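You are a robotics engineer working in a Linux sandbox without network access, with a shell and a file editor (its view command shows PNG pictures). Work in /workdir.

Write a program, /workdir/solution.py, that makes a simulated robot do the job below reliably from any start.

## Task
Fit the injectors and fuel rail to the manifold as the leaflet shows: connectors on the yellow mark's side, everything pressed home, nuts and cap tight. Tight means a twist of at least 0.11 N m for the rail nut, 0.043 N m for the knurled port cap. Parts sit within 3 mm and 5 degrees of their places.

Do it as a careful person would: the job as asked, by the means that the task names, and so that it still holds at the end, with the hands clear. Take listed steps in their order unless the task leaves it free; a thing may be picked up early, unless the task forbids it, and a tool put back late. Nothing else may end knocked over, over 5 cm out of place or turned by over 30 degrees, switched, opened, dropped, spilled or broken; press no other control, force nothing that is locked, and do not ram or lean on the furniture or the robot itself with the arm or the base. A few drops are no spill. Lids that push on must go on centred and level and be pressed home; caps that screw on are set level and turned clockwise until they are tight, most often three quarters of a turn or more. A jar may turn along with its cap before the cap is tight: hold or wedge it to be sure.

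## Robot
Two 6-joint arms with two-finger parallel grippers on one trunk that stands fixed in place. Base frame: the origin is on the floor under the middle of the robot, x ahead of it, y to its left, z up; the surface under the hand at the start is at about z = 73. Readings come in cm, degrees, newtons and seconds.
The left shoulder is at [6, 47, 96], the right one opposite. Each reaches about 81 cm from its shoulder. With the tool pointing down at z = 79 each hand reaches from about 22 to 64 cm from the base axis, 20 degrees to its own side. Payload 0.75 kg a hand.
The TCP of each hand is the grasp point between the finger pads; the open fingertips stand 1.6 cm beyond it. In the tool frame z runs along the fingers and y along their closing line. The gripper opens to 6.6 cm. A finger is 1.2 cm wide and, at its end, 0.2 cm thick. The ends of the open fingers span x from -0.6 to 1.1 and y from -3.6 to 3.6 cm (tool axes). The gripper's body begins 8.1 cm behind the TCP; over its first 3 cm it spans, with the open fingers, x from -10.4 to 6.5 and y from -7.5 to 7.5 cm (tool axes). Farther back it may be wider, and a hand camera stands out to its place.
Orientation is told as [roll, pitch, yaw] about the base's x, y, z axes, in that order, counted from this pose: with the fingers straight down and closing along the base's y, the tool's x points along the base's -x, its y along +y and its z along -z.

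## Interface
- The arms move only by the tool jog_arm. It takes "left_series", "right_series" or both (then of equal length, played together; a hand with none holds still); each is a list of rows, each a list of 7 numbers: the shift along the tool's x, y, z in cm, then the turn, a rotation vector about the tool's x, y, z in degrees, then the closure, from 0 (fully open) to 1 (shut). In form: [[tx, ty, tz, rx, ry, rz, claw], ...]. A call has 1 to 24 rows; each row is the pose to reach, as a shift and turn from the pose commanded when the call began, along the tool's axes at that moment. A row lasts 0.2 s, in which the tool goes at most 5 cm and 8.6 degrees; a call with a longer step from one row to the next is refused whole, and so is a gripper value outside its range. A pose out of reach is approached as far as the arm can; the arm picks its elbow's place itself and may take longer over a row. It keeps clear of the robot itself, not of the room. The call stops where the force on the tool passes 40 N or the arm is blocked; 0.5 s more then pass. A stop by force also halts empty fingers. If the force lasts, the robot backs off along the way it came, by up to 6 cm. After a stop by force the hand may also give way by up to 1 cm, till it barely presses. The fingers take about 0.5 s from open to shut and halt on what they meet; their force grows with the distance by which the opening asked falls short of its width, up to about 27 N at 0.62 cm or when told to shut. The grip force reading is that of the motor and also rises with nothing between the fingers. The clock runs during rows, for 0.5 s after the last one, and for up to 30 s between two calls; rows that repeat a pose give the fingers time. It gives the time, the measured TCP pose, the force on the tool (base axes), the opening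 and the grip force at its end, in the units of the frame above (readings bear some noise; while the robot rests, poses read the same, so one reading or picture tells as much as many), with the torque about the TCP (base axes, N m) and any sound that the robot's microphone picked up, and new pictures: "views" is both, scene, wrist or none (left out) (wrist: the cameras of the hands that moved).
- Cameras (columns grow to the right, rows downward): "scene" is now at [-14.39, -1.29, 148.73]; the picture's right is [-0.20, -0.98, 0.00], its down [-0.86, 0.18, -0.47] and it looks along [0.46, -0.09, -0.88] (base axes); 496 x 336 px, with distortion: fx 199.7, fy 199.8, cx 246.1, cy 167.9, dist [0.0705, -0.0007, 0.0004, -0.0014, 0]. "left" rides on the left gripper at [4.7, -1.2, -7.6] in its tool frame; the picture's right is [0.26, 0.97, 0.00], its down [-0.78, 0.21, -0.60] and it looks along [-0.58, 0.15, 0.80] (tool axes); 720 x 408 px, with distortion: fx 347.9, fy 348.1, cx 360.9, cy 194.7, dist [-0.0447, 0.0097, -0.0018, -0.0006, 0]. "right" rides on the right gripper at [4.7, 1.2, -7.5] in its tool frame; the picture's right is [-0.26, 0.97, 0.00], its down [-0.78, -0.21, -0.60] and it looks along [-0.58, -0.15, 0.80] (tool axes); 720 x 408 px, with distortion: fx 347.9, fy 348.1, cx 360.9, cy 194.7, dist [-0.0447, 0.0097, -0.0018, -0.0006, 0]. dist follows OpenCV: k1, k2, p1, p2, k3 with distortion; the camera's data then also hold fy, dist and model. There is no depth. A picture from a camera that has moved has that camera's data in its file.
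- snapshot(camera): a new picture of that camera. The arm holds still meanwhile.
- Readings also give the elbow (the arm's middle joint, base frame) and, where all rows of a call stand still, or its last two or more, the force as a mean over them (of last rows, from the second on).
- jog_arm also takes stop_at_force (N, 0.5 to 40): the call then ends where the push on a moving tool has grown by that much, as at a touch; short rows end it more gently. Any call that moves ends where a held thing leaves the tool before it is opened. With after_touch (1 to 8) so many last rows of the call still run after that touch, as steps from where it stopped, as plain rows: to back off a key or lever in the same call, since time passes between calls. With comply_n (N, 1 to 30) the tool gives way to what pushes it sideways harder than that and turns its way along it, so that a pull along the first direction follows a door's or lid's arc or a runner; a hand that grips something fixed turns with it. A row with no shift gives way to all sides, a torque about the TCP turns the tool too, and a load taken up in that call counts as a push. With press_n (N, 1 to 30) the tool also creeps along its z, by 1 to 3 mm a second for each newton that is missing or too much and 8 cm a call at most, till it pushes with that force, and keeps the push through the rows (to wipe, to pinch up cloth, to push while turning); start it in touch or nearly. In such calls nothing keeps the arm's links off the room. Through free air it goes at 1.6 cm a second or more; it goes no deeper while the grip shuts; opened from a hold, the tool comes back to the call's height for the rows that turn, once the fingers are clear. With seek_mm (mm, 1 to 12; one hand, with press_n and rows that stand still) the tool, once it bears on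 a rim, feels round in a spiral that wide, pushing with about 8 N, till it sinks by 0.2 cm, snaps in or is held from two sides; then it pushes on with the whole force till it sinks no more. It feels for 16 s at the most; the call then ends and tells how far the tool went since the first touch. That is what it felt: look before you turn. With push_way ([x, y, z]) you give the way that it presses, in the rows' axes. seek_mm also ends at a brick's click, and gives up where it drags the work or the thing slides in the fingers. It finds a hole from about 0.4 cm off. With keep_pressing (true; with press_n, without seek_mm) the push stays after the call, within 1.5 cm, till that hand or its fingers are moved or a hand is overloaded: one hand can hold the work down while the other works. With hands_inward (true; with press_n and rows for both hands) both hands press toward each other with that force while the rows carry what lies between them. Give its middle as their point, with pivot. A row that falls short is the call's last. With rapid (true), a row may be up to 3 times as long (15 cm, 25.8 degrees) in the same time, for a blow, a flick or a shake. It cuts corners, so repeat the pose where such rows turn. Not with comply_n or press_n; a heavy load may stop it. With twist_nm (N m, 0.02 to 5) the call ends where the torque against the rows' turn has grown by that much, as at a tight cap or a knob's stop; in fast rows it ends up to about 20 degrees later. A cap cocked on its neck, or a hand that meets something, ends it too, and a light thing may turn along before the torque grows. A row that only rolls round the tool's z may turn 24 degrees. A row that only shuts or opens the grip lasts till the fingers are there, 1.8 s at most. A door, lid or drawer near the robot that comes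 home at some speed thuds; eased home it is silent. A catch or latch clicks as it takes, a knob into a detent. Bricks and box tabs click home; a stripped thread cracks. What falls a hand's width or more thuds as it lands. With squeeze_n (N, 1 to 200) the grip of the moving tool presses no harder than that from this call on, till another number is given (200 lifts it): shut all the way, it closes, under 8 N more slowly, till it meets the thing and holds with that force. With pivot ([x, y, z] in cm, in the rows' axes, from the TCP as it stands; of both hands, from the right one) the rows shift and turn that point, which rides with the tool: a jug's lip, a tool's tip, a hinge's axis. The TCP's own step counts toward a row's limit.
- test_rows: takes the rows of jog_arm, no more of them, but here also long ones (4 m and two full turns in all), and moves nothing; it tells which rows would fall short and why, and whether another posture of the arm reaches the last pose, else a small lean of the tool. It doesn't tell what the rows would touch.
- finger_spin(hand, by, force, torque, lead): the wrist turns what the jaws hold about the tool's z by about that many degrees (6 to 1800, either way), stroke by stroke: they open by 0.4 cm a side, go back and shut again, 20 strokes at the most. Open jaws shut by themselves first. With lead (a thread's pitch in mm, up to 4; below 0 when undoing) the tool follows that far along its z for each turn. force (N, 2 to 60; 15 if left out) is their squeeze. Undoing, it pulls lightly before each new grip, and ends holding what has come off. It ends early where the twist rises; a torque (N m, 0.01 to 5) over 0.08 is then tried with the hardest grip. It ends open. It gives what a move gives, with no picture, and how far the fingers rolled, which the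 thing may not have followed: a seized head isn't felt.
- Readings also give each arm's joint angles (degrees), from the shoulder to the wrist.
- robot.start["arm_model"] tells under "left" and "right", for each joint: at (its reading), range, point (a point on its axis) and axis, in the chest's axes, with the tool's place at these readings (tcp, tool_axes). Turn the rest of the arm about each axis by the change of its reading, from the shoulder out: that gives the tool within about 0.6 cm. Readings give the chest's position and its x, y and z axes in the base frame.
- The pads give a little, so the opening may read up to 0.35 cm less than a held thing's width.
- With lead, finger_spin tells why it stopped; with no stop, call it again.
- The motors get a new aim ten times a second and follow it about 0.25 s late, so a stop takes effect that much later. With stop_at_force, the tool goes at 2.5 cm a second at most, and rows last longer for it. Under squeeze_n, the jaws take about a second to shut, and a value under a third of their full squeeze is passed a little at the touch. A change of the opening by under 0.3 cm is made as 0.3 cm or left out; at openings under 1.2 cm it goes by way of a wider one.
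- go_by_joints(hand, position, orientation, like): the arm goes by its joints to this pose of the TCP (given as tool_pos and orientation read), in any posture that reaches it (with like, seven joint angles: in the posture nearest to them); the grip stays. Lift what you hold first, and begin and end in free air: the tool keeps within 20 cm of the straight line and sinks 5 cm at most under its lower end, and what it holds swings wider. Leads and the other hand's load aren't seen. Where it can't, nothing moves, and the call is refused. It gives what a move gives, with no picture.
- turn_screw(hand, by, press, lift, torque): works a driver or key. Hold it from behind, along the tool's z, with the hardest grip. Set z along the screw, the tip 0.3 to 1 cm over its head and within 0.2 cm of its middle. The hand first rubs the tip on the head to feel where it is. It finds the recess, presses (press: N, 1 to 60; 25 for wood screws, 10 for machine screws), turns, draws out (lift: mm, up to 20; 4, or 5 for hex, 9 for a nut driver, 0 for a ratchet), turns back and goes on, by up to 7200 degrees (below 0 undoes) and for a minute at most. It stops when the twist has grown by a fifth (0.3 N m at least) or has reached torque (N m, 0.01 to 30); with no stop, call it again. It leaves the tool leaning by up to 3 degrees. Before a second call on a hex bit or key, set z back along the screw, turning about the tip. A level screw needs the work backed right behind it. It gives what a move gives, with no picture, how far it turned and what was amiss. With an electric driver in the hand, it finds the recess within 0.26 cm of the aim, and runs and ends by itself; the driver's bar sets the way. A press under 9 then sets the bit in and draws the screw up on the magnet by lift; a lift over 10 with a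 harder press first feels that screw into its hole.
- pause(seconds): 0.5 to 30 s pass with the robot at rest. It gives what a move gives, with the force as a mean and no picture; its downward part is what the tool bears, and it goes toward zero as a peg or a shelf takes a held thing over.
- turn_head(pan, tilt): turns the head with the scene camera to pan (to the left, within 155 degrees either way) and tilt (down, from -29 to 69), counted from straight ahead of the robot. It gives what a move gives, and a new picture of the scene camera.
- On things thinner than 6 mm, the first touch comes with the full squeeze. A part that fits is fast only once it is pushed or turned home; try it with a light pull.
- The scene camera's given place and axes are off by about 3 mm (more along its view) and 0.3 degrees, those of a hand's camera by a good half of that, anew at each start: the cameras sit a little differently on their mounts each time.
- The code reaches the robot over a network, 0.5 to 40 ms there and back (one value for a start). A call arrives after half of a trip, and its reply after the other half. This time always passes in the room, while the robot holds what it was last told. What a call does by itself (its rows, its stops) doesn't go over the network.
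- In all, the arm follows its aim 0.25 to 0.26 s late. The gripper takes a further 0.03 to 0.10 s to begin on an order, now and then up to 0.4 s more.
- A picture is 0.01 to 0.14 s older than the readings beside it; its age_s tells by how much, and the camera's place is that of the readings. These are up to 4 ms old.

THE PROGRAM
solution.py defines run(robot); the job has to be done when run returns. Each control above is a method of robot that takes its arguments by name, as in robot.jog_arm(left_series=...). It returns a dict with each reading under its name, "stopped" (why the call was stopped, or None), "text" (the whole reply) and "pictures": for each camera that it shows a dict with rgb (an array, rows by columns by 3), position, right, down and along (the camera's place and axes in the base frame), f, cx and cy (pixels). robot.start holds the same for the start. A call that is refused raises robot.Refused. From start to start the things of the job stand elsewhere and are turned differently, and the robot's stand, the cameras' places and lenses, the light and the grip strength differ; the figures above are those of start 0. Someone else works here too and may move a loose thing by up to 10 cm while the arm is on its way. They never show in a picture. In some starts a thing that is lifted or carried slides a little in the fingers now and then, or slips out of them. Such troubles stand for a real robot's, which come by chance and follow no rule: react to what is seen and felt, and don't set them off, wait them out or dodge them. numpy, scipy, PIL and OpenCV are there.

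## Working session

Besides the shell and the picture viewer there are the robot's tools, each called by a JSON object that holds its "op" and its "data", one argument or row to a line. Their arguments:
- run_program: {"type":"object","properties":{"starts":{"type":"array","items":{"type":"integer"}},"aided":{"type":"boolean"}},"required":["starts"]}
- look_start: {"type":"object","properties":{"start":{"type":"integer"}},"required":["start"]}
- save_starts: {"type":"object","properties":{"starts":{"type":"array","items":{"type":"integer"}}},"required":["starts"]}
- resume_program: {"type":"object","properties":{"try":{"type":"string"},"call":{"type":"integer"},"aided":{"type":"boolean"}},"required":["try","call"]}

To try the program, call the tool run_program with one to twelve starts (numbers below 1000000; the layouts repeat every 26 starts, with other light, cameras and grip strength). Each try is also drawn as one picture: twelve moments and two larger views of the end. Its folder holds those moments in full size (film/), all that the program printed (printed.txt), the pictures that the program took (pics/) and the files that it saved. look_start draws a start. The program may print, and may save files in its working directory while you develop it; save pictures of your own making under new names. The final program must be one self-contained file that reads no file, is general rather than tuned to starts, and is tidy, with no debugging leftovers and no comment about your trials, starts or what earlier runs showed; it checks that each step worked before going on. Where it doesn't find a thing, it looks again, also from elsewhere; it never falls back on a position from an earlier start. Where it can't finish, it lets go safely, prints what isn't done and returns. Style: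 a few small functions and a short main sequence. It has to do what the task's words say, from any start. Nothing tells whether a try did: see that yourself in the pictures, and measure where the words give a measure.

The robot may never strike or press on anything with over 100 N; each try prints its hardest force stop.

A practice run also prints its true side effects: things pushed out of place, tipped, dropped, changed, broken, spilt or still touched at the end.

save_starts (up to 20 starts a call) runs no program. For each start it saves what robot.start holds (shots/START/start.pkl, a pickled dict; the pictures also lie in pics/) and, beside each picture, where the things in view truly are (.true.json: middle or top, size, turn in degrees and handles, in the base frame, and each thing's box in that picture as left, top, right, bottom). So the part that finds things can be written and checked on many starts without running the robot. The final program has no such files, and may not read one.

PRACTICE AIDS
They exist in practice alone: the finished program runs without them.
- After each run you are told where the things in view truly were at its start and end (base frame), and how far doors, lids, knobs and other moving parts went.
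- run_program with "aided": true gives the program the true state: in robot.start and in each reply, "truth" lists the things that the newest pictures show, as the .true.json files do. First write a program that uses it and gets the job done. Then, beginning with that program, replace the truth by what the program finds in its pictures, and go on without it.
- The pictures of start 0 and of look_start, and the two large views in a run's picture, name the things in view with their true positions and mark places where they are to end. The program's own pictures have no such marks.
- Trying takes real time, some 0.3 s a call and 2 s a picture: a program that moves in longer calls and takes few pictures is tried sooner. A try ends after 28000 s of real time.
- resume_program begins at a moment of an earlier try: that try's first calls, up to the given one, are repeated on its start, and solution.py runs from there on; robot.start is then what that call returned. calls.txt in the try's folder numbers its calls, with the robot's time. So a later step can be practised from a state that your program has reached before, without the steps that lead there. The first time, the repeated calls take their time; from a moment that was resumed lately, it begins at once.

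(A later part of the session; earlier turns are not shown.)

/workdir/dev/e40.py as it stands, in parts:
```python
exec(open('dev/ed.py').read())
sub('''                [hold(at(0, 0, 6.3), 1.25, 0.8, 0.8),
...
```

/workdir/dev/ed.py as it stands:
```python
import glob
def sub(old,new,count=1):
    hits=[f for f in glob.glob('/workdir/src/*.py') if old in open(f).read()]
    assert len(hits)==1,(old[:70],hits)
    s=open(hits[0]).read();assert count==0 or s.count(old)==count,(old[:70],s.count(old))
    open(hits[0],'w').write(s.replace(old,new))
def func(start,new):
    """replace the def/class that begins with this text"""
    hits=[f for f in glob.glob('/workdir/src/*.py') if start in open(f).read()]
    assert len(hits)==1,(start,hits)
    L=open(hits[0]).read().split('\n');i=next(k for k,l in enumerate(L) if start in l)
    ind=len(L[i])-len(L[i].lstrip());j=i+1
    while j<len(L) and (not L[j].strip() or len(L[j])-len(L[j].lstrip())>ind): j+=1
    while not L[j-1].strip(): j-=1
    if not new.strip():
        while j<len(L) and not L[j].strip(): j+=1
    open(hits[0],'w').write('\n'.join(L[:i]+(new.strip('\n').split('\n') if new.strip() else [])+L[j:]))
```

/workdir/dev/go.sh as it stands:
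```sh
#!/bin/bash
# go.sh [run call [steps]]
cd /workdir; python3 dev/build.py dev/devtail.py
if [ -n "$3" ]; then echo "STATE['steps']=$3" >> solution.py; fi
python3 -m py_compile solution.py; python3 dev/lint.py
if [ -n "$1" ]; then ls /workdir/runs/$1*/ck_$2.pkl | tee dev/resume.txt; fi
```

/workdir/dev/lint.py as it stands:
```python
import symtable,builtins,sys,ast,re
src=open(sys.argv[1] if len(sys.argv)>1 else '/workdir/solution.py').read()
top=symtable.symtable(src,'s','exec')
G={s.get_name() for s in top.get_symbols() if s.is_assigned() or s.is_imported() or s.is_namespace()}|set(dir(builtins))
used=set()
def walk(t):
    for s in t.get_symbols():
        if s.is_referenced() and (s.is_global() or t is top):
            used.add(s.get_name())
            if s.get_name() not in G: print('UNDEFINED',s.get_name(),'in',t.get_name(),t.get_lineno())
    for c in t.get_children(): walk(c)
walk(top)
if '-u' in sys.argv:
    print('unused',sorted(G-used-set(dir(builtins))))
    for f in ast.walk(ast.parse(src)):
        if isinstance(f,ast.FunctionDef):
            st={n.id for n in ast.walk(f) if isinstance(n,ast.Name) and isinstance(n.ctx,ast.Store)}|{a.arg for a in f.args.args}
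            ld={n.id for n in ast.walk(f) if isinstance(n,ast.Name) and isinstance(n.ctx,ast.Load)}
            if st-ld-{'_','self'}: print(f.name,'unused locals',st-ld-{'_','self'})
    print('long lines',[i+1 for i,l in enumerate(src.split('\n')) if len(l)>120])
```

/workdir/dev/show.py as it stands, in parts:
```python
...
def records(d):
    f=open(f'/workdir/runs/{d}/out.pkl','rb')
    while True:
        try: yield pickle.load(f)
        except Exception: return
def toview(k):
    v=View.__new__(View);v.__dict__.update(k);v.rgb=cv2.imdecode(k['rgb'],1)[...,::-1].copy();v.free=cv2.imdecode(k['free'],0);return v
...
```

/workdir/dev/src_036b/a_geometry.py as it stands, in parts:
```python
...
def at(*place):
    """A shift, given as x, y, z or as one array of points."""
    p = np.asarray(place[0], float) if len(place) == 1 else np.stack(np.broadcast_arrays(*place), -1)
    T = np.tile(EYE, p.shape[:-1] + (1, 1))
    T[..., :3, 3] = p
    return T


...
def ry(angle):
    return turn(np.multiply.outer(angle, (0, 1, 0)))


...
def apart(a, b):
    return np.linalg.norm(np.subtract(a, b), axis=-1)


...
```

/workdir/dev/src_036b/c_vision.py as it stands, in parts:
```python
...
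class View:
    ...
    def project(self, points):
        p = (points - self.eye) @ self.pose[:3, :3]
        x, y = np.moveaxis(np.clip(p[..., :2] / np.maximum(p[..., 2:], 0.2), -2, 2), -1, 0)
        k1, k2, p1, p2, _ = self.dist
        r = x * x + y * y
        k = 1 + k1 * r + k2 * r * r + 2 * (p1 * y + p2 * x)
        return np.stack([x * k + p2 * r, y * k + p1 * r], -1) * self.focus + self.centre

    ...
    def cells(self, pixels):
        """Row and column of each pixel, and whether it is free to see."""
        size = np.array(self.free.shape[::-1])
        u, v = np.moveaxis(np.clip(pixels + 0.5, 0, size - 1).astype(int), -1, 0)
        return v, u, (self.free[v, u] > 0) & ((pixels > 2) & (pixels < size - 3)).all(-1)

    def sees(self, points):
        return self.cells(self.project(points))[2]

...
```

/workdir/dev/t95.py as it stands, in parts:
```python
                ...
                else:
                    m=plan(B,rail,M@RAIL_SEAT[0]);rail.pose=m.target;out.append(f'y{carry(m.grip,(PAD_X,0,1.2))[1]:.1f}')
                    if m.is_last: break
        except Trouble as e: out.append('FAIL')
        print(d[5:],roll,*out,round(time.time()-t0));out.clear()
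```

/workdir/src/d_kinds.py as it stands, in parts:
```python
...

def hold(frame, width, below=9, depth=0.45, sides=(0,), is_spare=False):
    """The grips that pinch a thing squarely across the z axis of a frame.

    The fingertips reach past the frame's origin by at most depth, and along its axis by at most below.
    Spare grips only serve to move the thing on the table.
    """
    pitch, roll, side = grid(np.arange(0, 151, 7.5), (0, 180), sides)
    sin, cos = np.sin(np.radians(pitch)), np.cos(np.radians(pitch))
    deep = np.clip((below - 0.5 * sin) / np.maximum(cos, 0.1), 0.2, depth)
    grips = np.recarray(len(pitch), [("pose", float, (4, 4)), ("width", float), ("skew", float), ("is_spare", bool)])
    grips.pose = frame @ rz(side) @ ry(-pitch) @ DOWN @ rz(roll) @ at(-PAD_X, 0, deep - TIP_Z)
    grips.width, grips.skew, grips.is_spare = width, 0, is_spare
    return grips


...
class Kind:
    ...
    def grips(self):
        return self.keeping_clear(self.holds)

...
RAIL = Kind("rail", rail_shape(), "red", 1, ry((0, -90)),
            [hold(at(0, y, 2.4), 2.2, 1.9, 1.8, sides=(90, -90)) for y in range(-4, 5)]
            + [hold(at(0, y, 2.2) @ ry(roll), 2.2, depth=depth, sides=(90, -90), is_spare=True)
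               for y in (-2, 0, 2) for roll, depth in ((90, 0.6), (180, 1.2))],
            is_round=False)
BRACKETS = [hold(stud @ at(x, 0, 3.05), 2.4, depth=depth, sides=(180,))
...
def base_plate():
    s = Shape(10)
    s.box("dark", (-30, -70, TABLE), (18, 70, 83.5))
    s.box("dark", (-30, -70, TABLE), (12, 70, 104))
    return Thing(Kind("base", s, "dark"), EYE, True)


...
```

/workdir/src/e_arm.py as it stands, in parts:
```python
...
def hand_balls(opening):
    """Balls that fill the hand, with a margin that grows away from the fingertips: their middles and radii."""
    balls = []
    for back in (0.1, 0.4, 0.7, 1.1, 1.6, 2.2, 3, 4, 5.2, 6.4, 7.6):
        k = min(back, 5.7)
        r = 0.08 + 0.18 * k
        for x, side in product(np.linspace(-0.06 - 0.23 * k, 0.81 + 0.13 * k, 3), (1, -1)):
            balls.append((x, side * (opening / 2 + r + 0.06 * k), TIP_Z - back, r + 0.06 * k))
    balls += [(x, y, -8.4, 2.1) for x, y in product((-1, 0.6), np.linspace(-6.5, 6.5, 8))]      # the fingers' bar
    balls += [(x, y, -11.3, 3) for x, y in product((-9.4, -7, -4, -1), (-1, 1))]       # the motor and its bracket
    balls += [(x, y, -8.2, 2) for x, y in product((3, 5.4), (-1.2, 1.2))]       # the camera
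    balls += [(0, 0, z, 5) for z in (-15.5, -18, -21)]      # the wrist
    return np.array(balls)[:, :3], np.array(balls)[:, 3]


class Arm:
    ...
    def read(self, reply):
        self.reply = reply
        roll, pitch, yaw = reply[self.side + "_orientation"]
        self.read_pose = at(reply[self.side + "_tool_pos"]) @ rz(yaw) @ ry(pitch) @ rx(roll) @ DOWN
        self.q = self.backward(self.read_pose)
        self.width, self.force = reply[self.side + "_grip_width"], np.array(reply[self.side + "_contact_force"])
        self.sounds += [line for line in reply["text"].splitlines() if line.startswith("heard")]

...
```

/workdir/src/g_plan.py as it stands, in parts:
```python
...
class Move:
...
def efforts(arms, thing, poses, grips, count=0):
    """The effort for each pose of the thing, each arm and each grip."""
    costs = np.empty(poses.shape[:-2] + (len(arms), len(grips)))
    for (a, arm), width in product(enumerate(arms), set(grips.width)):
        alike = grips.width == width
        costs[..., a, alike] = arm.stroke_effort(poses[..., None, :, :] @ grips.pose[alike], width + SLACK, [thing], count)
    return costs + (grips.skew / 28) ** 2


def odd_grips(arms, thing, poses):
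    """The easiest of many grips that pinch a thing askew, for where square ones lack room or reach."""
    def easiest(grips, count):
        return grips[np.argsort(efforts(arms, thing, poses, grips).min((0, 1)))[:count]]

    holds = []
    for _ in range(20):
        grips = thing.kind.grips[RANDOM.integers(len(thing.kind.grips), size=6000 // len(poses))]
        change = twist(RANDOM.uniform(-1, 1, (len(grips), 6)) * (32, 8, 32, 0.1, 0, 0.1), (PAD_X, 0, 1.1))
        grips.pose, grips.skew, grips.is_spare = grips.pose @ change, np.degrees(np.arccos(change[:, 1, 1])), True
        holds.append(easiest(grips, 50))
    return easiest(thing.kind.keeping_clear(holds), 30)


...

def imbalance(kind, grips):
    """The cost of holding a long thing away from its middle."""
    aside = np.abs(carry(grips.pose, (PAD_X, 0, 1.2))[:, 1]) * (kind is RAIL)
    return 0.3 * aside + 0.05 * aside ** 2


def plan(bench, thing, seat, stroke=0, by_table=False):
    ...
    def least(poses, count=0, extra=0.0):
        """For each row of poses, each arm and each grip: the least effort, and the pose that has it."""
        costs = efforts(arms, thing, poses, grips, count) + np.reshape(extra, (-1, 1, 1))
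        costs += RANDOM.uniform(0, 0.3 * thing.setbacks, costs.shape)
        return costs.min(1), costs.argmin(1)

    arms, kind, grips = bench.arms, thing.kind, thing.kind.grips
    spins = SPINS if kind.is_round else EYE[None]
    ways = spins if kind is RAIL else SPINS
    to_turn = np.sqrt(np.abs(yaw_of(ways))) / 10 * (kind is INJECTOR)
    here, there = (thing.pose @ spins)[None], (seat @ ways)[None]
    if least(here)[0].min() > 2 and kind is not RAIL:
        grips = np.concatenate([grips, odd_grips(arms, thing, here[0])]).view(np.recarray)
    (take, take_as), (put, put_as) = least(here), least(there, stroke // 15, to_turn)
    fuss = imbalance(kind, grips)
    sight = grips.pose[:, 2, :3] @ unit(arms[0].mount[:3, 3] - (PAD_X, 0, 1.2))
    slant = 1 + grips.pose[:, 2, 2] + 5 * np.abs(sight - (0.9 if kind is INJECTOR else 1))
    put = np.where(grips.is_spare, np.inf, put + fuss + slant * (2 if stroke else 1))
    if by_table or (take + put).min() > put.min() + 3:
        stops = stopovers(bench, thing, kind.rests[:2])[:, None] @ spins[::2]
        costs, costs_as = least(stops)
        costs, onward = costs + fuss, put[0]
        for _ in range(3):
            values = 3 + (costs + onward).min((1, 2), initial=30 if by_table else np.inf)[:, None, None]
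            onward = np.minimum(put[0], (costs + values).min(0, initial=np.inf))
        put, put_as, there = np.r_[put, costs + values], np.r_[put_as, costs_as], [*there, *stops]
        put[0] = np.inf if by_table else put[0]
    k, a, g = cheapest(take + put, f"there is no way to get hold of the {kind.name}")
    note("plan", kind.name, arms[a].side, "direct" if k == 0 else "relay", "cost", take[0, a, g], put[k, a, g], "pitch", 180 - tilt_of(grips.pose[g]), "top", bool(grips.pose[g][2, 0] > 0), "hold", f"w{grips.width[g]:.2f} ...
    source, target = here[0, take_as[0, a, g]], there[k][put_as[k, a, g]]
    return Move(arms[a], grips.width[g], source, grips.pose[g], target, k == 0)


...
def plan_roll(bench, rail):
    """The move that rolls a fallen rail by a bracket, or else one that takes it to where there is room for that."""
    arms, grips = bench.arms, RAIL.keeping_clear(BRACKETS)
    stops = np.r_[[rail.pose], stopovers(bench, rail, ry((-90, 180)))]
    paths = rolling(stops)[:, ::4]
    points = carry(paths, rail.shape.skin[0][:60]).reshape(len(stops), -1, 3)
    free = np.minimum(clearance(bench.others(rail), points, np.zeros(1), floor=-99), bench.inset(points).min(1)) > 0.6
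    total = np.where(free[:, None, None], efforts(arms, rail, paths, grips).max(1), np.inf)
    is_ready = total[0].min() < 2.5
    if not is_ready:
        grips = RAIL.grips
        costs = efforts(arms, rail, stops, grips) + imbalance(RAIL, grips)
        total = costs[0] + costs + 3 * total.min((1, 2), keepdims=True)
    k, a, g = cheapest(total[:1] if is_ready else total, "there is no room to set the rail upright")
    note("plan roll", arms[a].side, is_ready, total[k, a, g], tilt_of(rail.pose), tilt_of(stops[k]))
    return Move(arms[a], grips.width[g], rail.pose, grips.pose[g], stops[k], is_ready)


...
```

View /workdir/v/o.jpg

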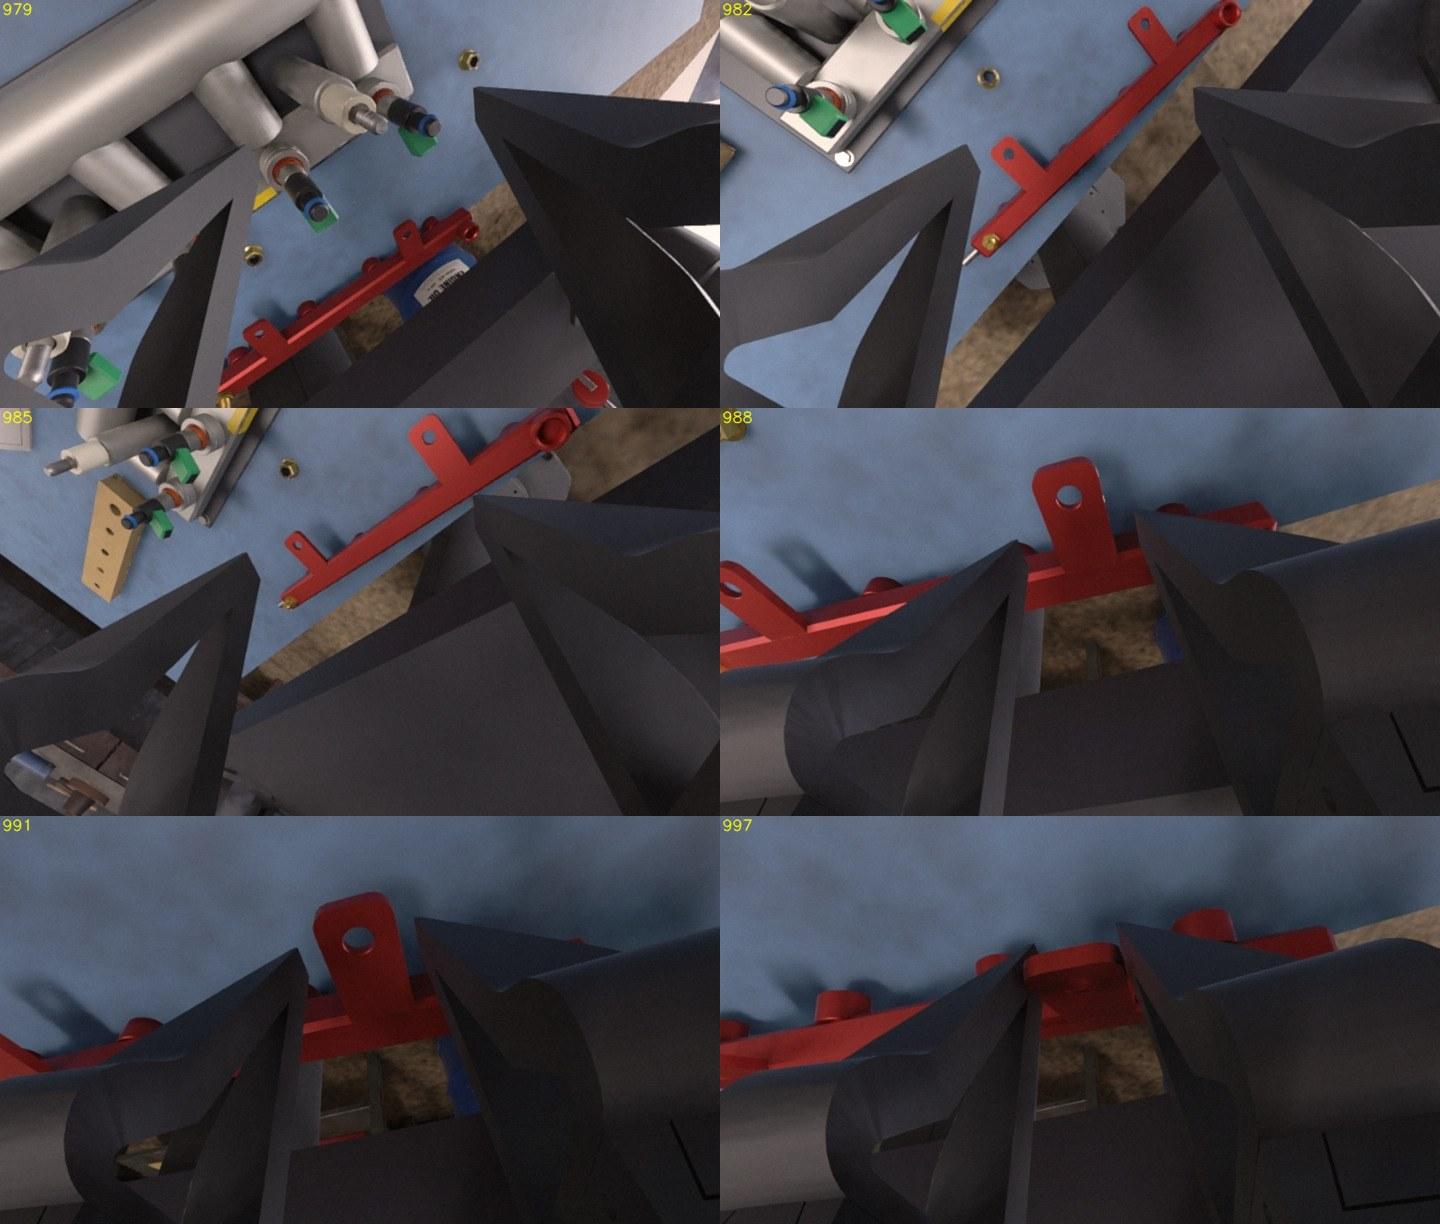

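```bash
cd /workdir; cat > dev/t98.py <<'E'
exec(open('/workdir/dev/show.py').read().split("if __name")[0])
ims=[]
for run in ['036_start29','034_start17','034_start20','036_start38','034_start14']:
    xs,zs=np.arange(10,22,0.1),np.arange(70,90,0.1);X,Z=np.meshgrid(xs,zs);S=np.zeros(X.shape);N=np.zeros(X.shape);n=0
    for t,k in records(run):
        if t!='view' or k['call']<60 or k['pose'][0,3]>45: continue
        v=toview(k);ys=np.arange(-35,36,1.5);P=np.c_[0*ys+16,ys,0*ys+80];ok=v.sees(P)&(apart(P,v.eye)<45)
        if ok.sum()<6: continue
        g=np.log(cv2.GaussianBlur(v.rgb.astype(np.float32),(0,0),1.2)+8);e=np.sqrt((cv2.Sobel(g,-1,1,0)**2+cv2.Sobel(g,-1,0,1)**2).sum(-1));e=cv2.GaussianBlur(e/(e+0.3),(0,0),2);e=e-cv2.blur(e,(31,31))
        for y in ys[ok]:
            a,b,s=v.cells(v.project(np.stack([X,0*X+y,Z],-1)));S+=e[a,b]*s;N+=s
        n+=1
        if n>60: break
    S/=N+50;from scipy.ndimage import maximum_filter
    pk=np.argwhere((S==maximum_filter(S,15))&(S>0.4*S.max()));print(run,n,sorted([(round(S[i,j],3),round(xs[j],1),round(zs[i],1)) for i,j in pk])[::-1][:4])
    ims.append(np.uint8(np.clip(S/S.max(),0,1)*255)[::-1])
cv2.imwrite('v/o.jpg',cv2.resize(np.hstack(ims),None,fx=2,fy=2))
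E
python3 dev/t98.py | sed 's/np.float64//g'
```

```text
036_start29 8 [((0.149), (18.1), (77.2)), ((0.138), (18.2), (83.6)), ((0.103), (21.4), (73.3)), ((0.103), (20.4), (87.0))]
034_start17 25 [((0.241), (17.5), (83.6)), ((0.201), (17.4), (77.2)), ((0.18), (15.8), (73.2))]
034_start20 10 [((0.161), (21.5), (73.2)), ((0.158), (18.2), (77.2)), ((0.111), (18.2), (83.5))]
036_start38 18 [((0.124), (21.2), (73.5)), ((0.105), (18.0), (77.4)), ((0.097), (18.0), (83.7)), ((0.05), (21.7), (89.5))]
034_start14 55 [((0.326), (17.9), (83.5)), ((0.276), (17.8), (77.1)), ((0.259), (21.1), (73.0))]
```

View /workdir/v/o.jpg

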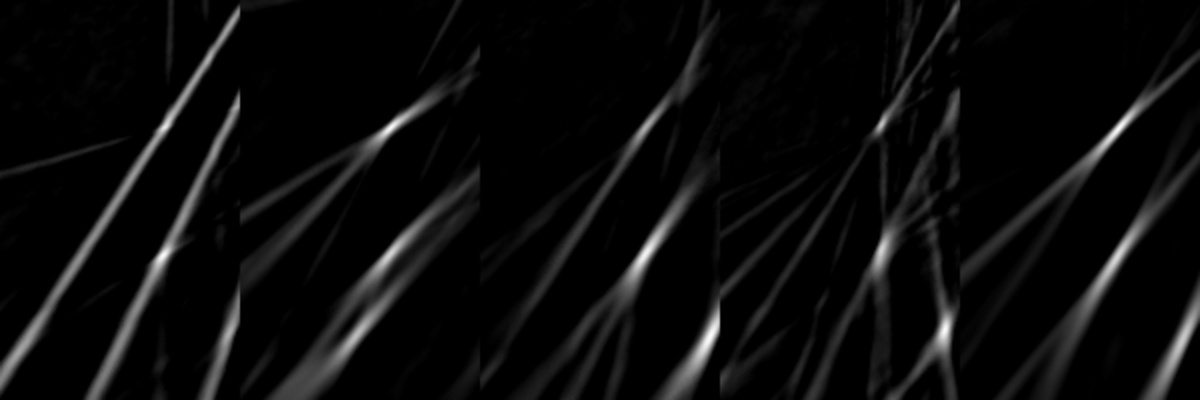

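```bash
cd /workdir; cat > dev/e41.py <<'E'
exec(open('dev/ed.py').read())
sub("def hold(frame, width, below=9, depth=0.45, sides=(0,), is_spare=False):","def hold(frame, width, below=9, depth=0.45, sides=(0,), risk=0, is_spare=False):")
sub('("skew", float)','("risk", float)')
sub("grips.width, grips.skew, grips.is_spare = width, 0, is_spare","grips.width, grips.risk, grips.is_spare = width, risk, is_spare")
sub("    return costs + (grips.skew / 28) ** 2","    return costs + grips.risk")
sub("grips.pose, grips.skew, grips.is_spare = grips.pose @ change, np.degrees(np.arccos(change[:, 1, 1])), True",
    "grips.pose, grips.risk, grips.is_spare = grips.pose @ change, 8.5 * (1 - change[:, 1, 1]), True")
sub("s{grips.skew[g]:.0f}","s{grips.risk[g]:.1f}")
func("def imbalance(kind","")
sub("    fuss = imbalance(kind, grips)\n","")
sub("put + fuss + slant","put + slant")
sub('''        costs, costs_as = least(stops)
        costs, onward = costs + fuss, put[0]
''','''        (costs, costs_as), onward = least(stops), put[0]
''')
sub(" + imbalance(RAIL, grips)","")
sub('''            [hold(at(0, y, 2.4), 2.2, 1.9, 1.8, sides=(90, -90)) for y in range(-4, 5)]
            + [hold(at(0, y, 2.2) @ ry(roll), 2.2, depth=depth, sides=(90, -90), is_spare=True)
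               for y in (-2, 0, 2) for roll, depth in ((90, 0.6), (180, 1.2))],
''','''            [hold(at(0, y, z), 2.2, depth=0.8, sides=(90, -90), risk=abs(y) / 4 + 1.5 * (z - 1.4))
             for y in range(-4, 5) for z in (1.4, 2.1, 2.5)]
            + [hold(at(0, y, 2.2) @ ry(roll), 2.2, depth=depth, sides=(90, -90), risk=abs(y) / 4, is_spare=True)
               for y in range(-4, 5, 2) for roll, depth in ((90, 0.6), (180, 0.5), (180, 1.2))],
''')
sub("(18, 70, 83.5)","(18, 70, 83)")
E
python3 dev/e41.py; dev/go.sh; sed -i "s/out.append('FAIL')/out.append(f'FAIL{rail.pose[:3,3]}{yaw_of(rail.pose@rz(90))-90:.0f}')/; s/out.append(f'y{carry(m.grip,(PAD_X,0,1.2))\[1\]:.1f}')/out.append(f'{carry(m.grip,(PAD_X,0,1.65))[1:].round(1)}')/" dev/t95.py; timeout 560 python3 dev/t95.py
```

```text
034_start10 0 rd 0.0+0.3 p8 [0.1 0.6] 0
034_start10 -90 lm0.0 lR0.0 lr 0.0+3.1 p8 [-0.1  0.6] rd 0.0+0.1 p22 [0.3 0.7] 2
034_start10 164 rR1.1 rR0.0 rd 0.0+0.1 p15 [0.2 0.6] 1
034_start10 180 rR0.0 rR0.0 rd 0.3+0.3 p8 [0.1 0.6] 1
034_start11 0 rd 0.0+0.1 p22 [-0.3  0.7] 0
034_start11 -90 rR0.0 rd 0.0+0.1 p22 [0.3 0.7] 0
034_start11 164 rm0.0 rR0.0 rR0.3 rd 0.0+0.1 p22 [0.3 0.7] 1
034_start11 180 FAIL[54.84 25.62 77.7 ]-165 0
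034_start14 0 rd 1.1+0.9 p22 [-2.7  0.7] 0
034_start14 -90 lm0.1 lR0.0 ld 0.0+0.1 p22 [-0.3  0.7] 1
034_start14 164 rm0.0 rR0.0 rm0.0 rR0.0 rd 0.0+0.2 p22 [0.3 0.7] 2
034_start14 180 rm0.0 rR0.0 rm0.0 rR0.0 rd 0.4+0.2 p22 [0.3 0.7] 2
034_start17 0 rd 11.3+2.2 p0 [-0.   1.7] 0
034_start17 -90 rR0.0 rd 0.0+0.1 p22 [0.3 0.7] 1
034_start17 164 FAIL[56.02 30.53 77.66]-9 1
034_start17 180 rm0.0 rR0.0 rm0.0 rR0.0 rd 0.0+0.2 p15 [0.2 0.6] 3
034_start20 0 rd 2.9+2.2 p0 [-0.   1.7] 0
034_start20 -90 FAIL[ 32.94 -17.82  74.1 ]-12 1
034_start20 164 FAIL[60.41 11.45 77.66]-175 0
034_start20 180 lm2.0 lR0.6 lm0.0 lR0.0 lr 0.0+3.1 p0 [-0.   0.6] rd 0.0+0.1 p22 [0.3 0.7] 2
034_start5 0 rd 0.5+4.5 p38 [-1.5  0.8] 0
034_start5 -90 rR0.0 rd 0.8+4.5 p38 [-1.5  0.8] 1
034_start5 164 lR0.9 lm0.3 lR0.1 ld 0.5+4.3 p38 [1.5 0.8] 2
034_start5 180 lm0.0 lR0.0 lm0.2 lR0.1 ld 1.0+4.3 p38 [1.5 0.8] 3
034_start8 0 rd 0.0+0.1 p22 [0.3 0.7] 0
034_start8 -90 lm0.0 lR0.0 lr 0.0+3.1 p8 [0.1 0.6] rd 0.0+0.1 p22 [-0.3  0.7] 2
034_start8 164 lm0.4 lR0.0 lm0.0 lR0.0 lr 0.0+3.2 p8 [-0.1  0.6] rd 0.0+0.1 p22 [0.3 0.7] 3
034_start8 180 lm0.0 lR0.0 lm0.0 lR0.0 rd 1.1+0.7 p30 [-1.6  0.7] 3
034_start9 0 rd 0.0+0.3 p22 [0.3 0.7] 0
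034_start9 -90 rm0.7 rR0.2 rd 0.0+0.3 p22 [0.3 0.7] 1
034_start9 164 lm0.3 lR0.1 lm0.2 lR0.1 lr 0.0+3.3 p45 [-0.4  1.8] rd 0.0+0.3 p22 [0.3 0.7] 3
034_start9 180 lm0.7 lR0.1 lm0.9 lR0.3 lr 0.1+3.4 p8 [-0.1  0.6] rd 0.0+0.3 p22 [0.3 0.7] 3
036_start27 0 lr 0.1+3.1 p8 [0.1 0.6] ld 0.0+0.1 p22 [-0.3  0.7] 1
036_start27 -90 lm0.1 lR0.0 ld 0.3+0.1 p22 [-0.3  0.7] 2
036_start27 164 rm0.0 rR0.0 rR0.0 rd 0.1+0.4 p15 [0.2 0.6] 3
036_start27 180 rm0.0 rR0.0 rR0.0 rd 0.1+0.2 p22 [0.3 0.7] 3
036_start29 0 rd 4.5+2.7 p0 [2.  1.7] 0
036_start29 -90 lm0.0 lR0.0 lr 0.0+3.2 p0 [-0.   0.6] rd 0.0+0.1 p22 [0.3 0.7] 1
036_start29 164 lm0.0 lR0.0 lm0.0 lR0.0 lr 0.0+3.2 p0 [-0.   0.6] rd 0.1+0.1 p22 [-0.3  0.7] 2
036_start29 180 lm1.3 lR0.4 lm0.0 lR0.0 lr 0.0+3.2 p0 [0.  0.6] rd 0.0+0.1 p22 [0.3 0.7] 2
036_start38 0 rd 0.0+0.1 p22 [-0.3  0.7] 0
036_start38 -90 lm1.9 lR0.5 lr 0.0+3.2 p45 [-0.4  1.8] rd 0.0+0.1 p22 [0.3 0.7] 2
036_start38 164 lm1.5 lR0.5 lm2.2 lR0.7 lr 0.0+3.1 p8 [-0.1  0.6] rd 0.0+0.1 p22 [0.3 0.7] 3
036_start38 180 lm1.4 lR0.4 lm6.2 lR2.1 rd 1.0+0.4 p22 [-0.7  0.7] 2
036_start41 0 ld 2.2+3.3 p38 [1.5 1.9] 0
036_start41 -90 rm0.2 rR0.0 rr 0.0+8.4 p15 [0.2 0.6] ld 2.2+3.3 p38 [1.5 1.9] 2
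036_start41 164 rm0.1 rR0.0 rR0.0 rr 0.0+8.6 p8 [0.1 0.6] ld 2.3+3.3 p38 [1.5 1.9] 3
036_start41 180 rm0.0 rR0.0 rR0.0 rd 2.4+4.3 p38 [-2.5  1.9] 3
036_start52 0 rd 0.0+0.2 p15 [0.2 0.6] 0
036_start52 -90 rm0.0 rR0.0 rd 0.0+0.3 p8 [0.1 0.6] 2
036_start52 164 rR1.3 rR0.5 rd 0.0+0.1 p22 [0.3 0.7] 2
036_start52 180 rR0.6 rR0.2 rd 0.0+0.1 p22 [0.3 0.7] 1
```

```bash
cd /workdir; cat > dev/e42.py <<'E'
exec(open('dev/ed.py').read())
sub('''            + [hold(at(0, y, 2.2) @ ry(roll), 2.2, depth=depth, sides=(90, -90), risk=abs(y) / 4, is_spare=True)
               for y in range(-4, 5, 2) for roll, depth in ((90, 0.6), (180, 0.5), (180, 1.2))],
''','''            + [hold(at(0, y, 2.2) @ ry(roll + skew), 2.2, depth=depth, sides=(90, -90),
                    risk=abs(y) / 4 + abs(skew) / 8, is_spare=True)
               for y, skew, (roll, depth) in product((-3, 0, 3), (-13, 0, 13), ((0, 1), (90, 0.5), (180, 1)))],
''')
sub("(18, 70, 83)","(18, 70, 83.2)")
sub("(x, y, -8.4, 2.1)","(x, y, -8.9, 2.1)")
E
python3 dev/e42.py; dev/go.sh;  timeout 560 python3 dev/t95.py | grep " 0 [lr]\|FAIL"; ls runs/*/found.pkl | tr '\n' ' '
```

```text
034_start10 0 rd 0.0+0.1 p15 [0.2 0.6] 0
034_start11 0 rd 0.0+0.1 p22 [-0.3  0.7] 0
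034_start11 164 FAIL[51.45 33.36 77.66]64 0
034_start14 0 rd 0.6+0.8 p15 [-1.8  0.6] 0
034_start17 0 rd 3.0+2.2 p0 [-0.   1.7] 0
034_start20 0 rd 1.7+2.2 p0 [0.  1.7] 0
034_start5 0 rd 0.5+4.5 p38 [-1.5  0.8] 0
034_start8 0 rd 0.0+0.1 p22 [0.3 0.7] 0
034_start9 0 rd 0.0+0.3 p22 [0.3 0.7] 0
036_start27 0 ld 1.2+1.9 p8 [0.9 0.6] 0
036_start29 0 rd 2.4+2.2 p0 [0.  1.7] 0
036_start38 0 rd 0.0+0.1 p22 [-0.3  0.7] 0
036_start38 164 lm26.9 lm2.1 lR0.7 FAIL[31.3  15.32 74.1 ]-193 2
036_start41 0 ld 2.2+3.3 p38 [1.5 1.9] 0
036_start52 0 rd 0.0+0.2 p15 [0.2 0.6] 0
runs/008_start0/found.pkl runs/009_start11/found.pkl runs/009_start18/found.pkl runs/009_start21/found.pkl runs/009_start22/found.pkl runs/009_start4/found.pkl runs/009_start5/found.pkl runs/009_start8/found.pkl 
```

```bash
cd /workdir; cat > dev/e43.py <<'E'
exec(open('dev/ed.py').read())
sub('''    total = np.where(free[:, None, None], efforts(arms, rail, paths, grips).max(1), np.inf)
''','''    onward = np.where(free, efforts(arms, rail, paths[:, -1], RAIL.grips).min((1, 2)) / 4, np.inf)
    total = efforts(arms, rail, paths, grips).max(1) + onward[:, None, None]
''')
sub("is_ready = total[0].min() < 2.5","is_ready = total[0].min() < 3")
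E
python3 dev/e43.py; timeout 500 python3 dev/t26.py 009_start18 009_start21 009_start22 009_start4 2>&1 | cut -c1-330; ls shots/18/pics; python3 -c "
import json
for t in json.load(open('shots/18/pics/000_scene.true.json')): print(t['name'],t.get('centre'),t.get('yaw'))
" 2>&1 | head -30
```

```text
Traceback (most recent call last):
  File "/workdir/dev/t26.py", line 23, in <module>
    things,arms=load_ck(d) if d.endswith('pkl') else setup(d);M=things[1].pose;print('==',d,M[:2,3]);B=Bench.__new__(Bench);B.things,B.arms,B.table=things,arms,np.maximum(M[:2,3]+np.array([(-21,-59),(45,59)]),(23,-99))
                                                     ~~~~~^^^
  File "/workdir/dev/t26.py", line 4, in setup
    o,views,things=loadrun(d);fn=f'runs/{d}/found.pkl';K={k.name:k for k in LOOSE}
                   ~~~~~~~^^^
  File "<string>", line 45, in loadrun
FileNotFoundError: [Errno 2] No such file or directory: '/workdir/runs/009_start18/out.pkl'
000_left.json
000_left.png
000_left.true.json
000_right.json
000_right.png
000_right.true.json
000_scene.json
000_scene.png
000_scene.true.json
Traceback (most recent call last):
  File "<string>", line 3, in <module>
    for t in json.load(open('shots/18/pics/000_scene.true.json')): print(t['name'],t.get('centre'),t.get('yaw'))
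                                                                         ~^^^^^^^^
TypeError: string indices must be integers, not 'str'
```

```bash
cd /workdir; df -h . | tail -1; du -sh runs; ls runs/009_start18; sed -n 30,70p dev/lib.py; ls runs/*/ck_1[0-9][0-9].pkl | tr '\n' ' '; head -c 600 shots/18/pics/000_scene.true.json
```

```text
/dev/vda        252G  3.7G   78G   5% /
2.1G	runs
calls.txt
film.png
found.pkl
printed.txt
solution.py
    out=[]
    for d in ds:
        v=View.__new__(View);v.__dict__.update(d);out.append(v)
    return out
NAMES={'tested injector':'injector','orange injector seal':'seal','rail spacer':'spacer','rail nut':'nut','red fuel rail':'rail','pressure regulator':'regulator','drilled board':'board','knurled port cap':'cap','leaflet':'leaflet'}
def truth(s):
    out=[]
    for f in glob.glob(f'/workdir/shots/{s%26}/pics/*.true.json'):
        j=json.load(open(f))
        for t in (j if isinstance(j,list) else j['things']):
            if not any(o[0]==NAMES[t['name']] and apart(o[1],t['centre'])<0.1 for o in out): out.append((NAMES[t['name']],np.array(t['centre']),t.get('tilt',0)))
    return out
def bbc(t):
    c=carry(t.pose,t.shape.corners);return (c.min(0)+c.max(0))/2
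def loadrun(d):
    o=pickle.load(open(f'/workdir/runs/{d}/out.pkl','rb'))
    K={k.name:k for k in LOOSE+(MANIFOLD,LEAFLET)}
    things=[base_plate()]+[Thing(K[n],T,True) for n,T in o['things'][1:]]
    return o,unpack(o['left']['views'])+unpack(o['right']['views']),things
def fakearms(o,things):
    arms=[]
    for side in('left','right'):
        A=Arm.__new__(Arm);A.side=side;A.sign=1 if side=='left' else -1;A.shoulder=np.array([6,47*A.sign,96.]);A.things=things
        A.errors=o[side]['errors'];A.mount=o[side]['mount'];A.held=None;A.opening=WIDE;arms.append(A)
    return arms
runs/010_start0/ck_104.pkl runs/010_start0/ck_146.pkl runs/014_start0/ck_169.pkl runs/014_start0/ck_189.pkl runs/029_start1/ck_105.pkl runs/029_start1/ck_111.pkl runs/029_start1/ck_158.pkl runs/029_start12/ck_106.pkl runs/029_start12/ck_110.pkl runs/029_start12/ck_174.pkl runs/029_start22/ck_103.pkl runs/029_start22/ck_107.pkl runs/029_start22/ck_111.pkl runs/029_start22/ck_115.pkl runs/029_start22/ck_119.pkl runs/029_start22/ck_123.pkl runs/029_start22/ck_127.pkl runs/029_start22/ck_174.pkl runs/029_start26/ck_108.pkl runs/029_start26/ck_161.pkl runs/029_start4/ck_104.pkl runs/029_start4/ck_110.pkl runs/029_start4/ck_160.pkl runs/029_start5/ck_157.pkl runs/029_start5/ck_184.pkl runs/029_start8/ck_101.pkl runs/029_start8/ck_144.pkl runs/030_start13/ck_127.pkl runs/030_start15/ck_118.pkl runs/030_start16/ck_126.pkl runs/030_start18/ck_125.pkl runs/030_start19/ck_123.pkl runs/030_start2/ck_129.pkl runs/030_start21/ck_141.pkl runs/030_start23/ck_134.pkl runs/030_start24/ck_129.pkl runs/030_start25/ck_130.pkl runs/030_start6/ck_122.pkl runs/030_start9/ck_118.pkl runs/032_start1/ck_159.pkl runs/032_start13/ck_151.pkl runs/032_start13/ck_180.pkl runs/032_start15/ck_134.pkl runs/032_start15/ck_195.pkl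 runs/032_start17/ck_150.pkl runs/032_start18/ck_140.pkl runs/032_start18/ck_146.pkl runs/032_start18/ck_152.pkl runs/032_start18/ck_158.pkl runs/032_start18/ck_164.pkl runs/032_start18/ck_170.pkl runs/032_start18/ck_176.pkl runs/032_start18/ck_182.pkl runs/032_start2/ck_141.pkl runs/032_start2/ck_175.pkl runs/032_start22/ck_145.pkl runs/032_start22/ck_158.pkl runs/032_start24/ck_147.pkl runs/032_start4/ck_143.pkl runs/032_start4/ck_174.pkl runs/032_start5/ck_127.pkl runs/032_start5/ck_186.pkl runs/032_start8/ck_148.pkl runs/032_start9/ck_136.pkl runs/032_start9/ck_190.pkl runs/033_start3/ck_147.pkl runs/033_start3/ck_168.pkl runs/033_start7/ck_140.pkl runs/034_start10/ck_152.pkl runs/034_start11/ck_157.pkl runs/034_start11/ck_167.pkl runs/034_start14/ck_157.pkl runs/034_start14/ck_179.pkl runs/034_start17/ck_151.pkl runs/034_start20/ck_141.pkl runs/034_start5/ck_120.pkl runs/034_start5/ck_187.pkl runs/034_start8/ck_135.pkl runs/034_start9/ck_135.pkl runs/036_start27/ck_150.pkl runs/036_start28/ck_137.pkl runs/036_start29/ck_139.pkl runs/036_start32/ck_139.pkl runs/036_start33/ck_143.pkl runs/036_start38/ck_138.pkl runs/036_start38/ck_199.pkl runs/036_start41/ck_116.pkl runs/036_start41/ck_184.pkl runs/036_start42/ck_143.pkl runs/036_start45/ck_136.pkl runs/036_start45/ck_195.pkl runs/036_start47/ck_149.pkl runs/036_start47/ck_183.pkl runs/036_start49/ck_153.pkl runs/036_start52/ck_151.pkl {"time_s": 0.0, "things": [{"name": "orange injector seal", "centre": [38.9, 15.6, 73.5], "size": [1.9, 1.9, 1.1], "yaw": -135.0, "tilt": 0, "foot_top_z": [73.0, 74.1], "box": [203, 192, 209, 199]}, {"name": "orange injector seal", "centre": [46.1, 23.9, 73.5], "size": [1.9, 1.9, 1.1], "yaw": -44.0, "tilt": 0, "foot_top_z": [73.0, 74.1], "box": [183, 177, 189, 182]}, {"name": "orange injector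 seal", "centre": [44.6, 30.4, 73.5], "size": [1.9, 1.9, 1.1], "yaw": -112.0, "tilt": 0, "foot_top_z": [73.0, 74.1], "box": [166, 180, 171, 185]}, {"name": "orange injector seal", "centre": [40.8, 3.6, 73.
```

{"op": "look_start", "data": {
  "start": 18
}}

```text
clock: 0.0
left_tool_pos: [30.99, 17.05, 110.04]
left_orientation: [0.7, 0.7, -0.2]
left_contact_force: [-1.3, 0.0, 0.4]
left_wrist_torque: [-0.02, -0.01, -0.01]
left_grip_width: 6.61
left_grip_force: 0.0
left_joint angles: [50.1, 7.4, 0.0, 73.0, 0.1, 100.6, 49.9]
left_elbow: [12.3, 39.52, 125.01]
right_tool_pos: [33.62, -10.44, 104.57]
right_orientation: [-0.8, 0.6, 0.2]
right_contact_force: [0.0, -2.1, 0.0]
right_wrist_torque: [0.08, -0.03, 0.0]
right_grip_width: 6.61
right_grip_force: 0.0
right_joint angles: [52.9, 21.0, 0.0, 63.9, 0.0, 96.2, 52.6]
right_elbow: [15.79, -34.01, 121.88]
chest position: [-0.0, -0.02, 96.02]
chest axes: [[1.0, -0.0004, 0.0], [0.0004, 1.0, 0.0], [0.0, 0.0, 1.0]]
head pan, tilt: [1.1, 49.2]
pictures: runs/037_start18/pics/000_scene.png, runs/037_start18/pics/000_right.png, runs/037_start18/pics/000_left.png
```

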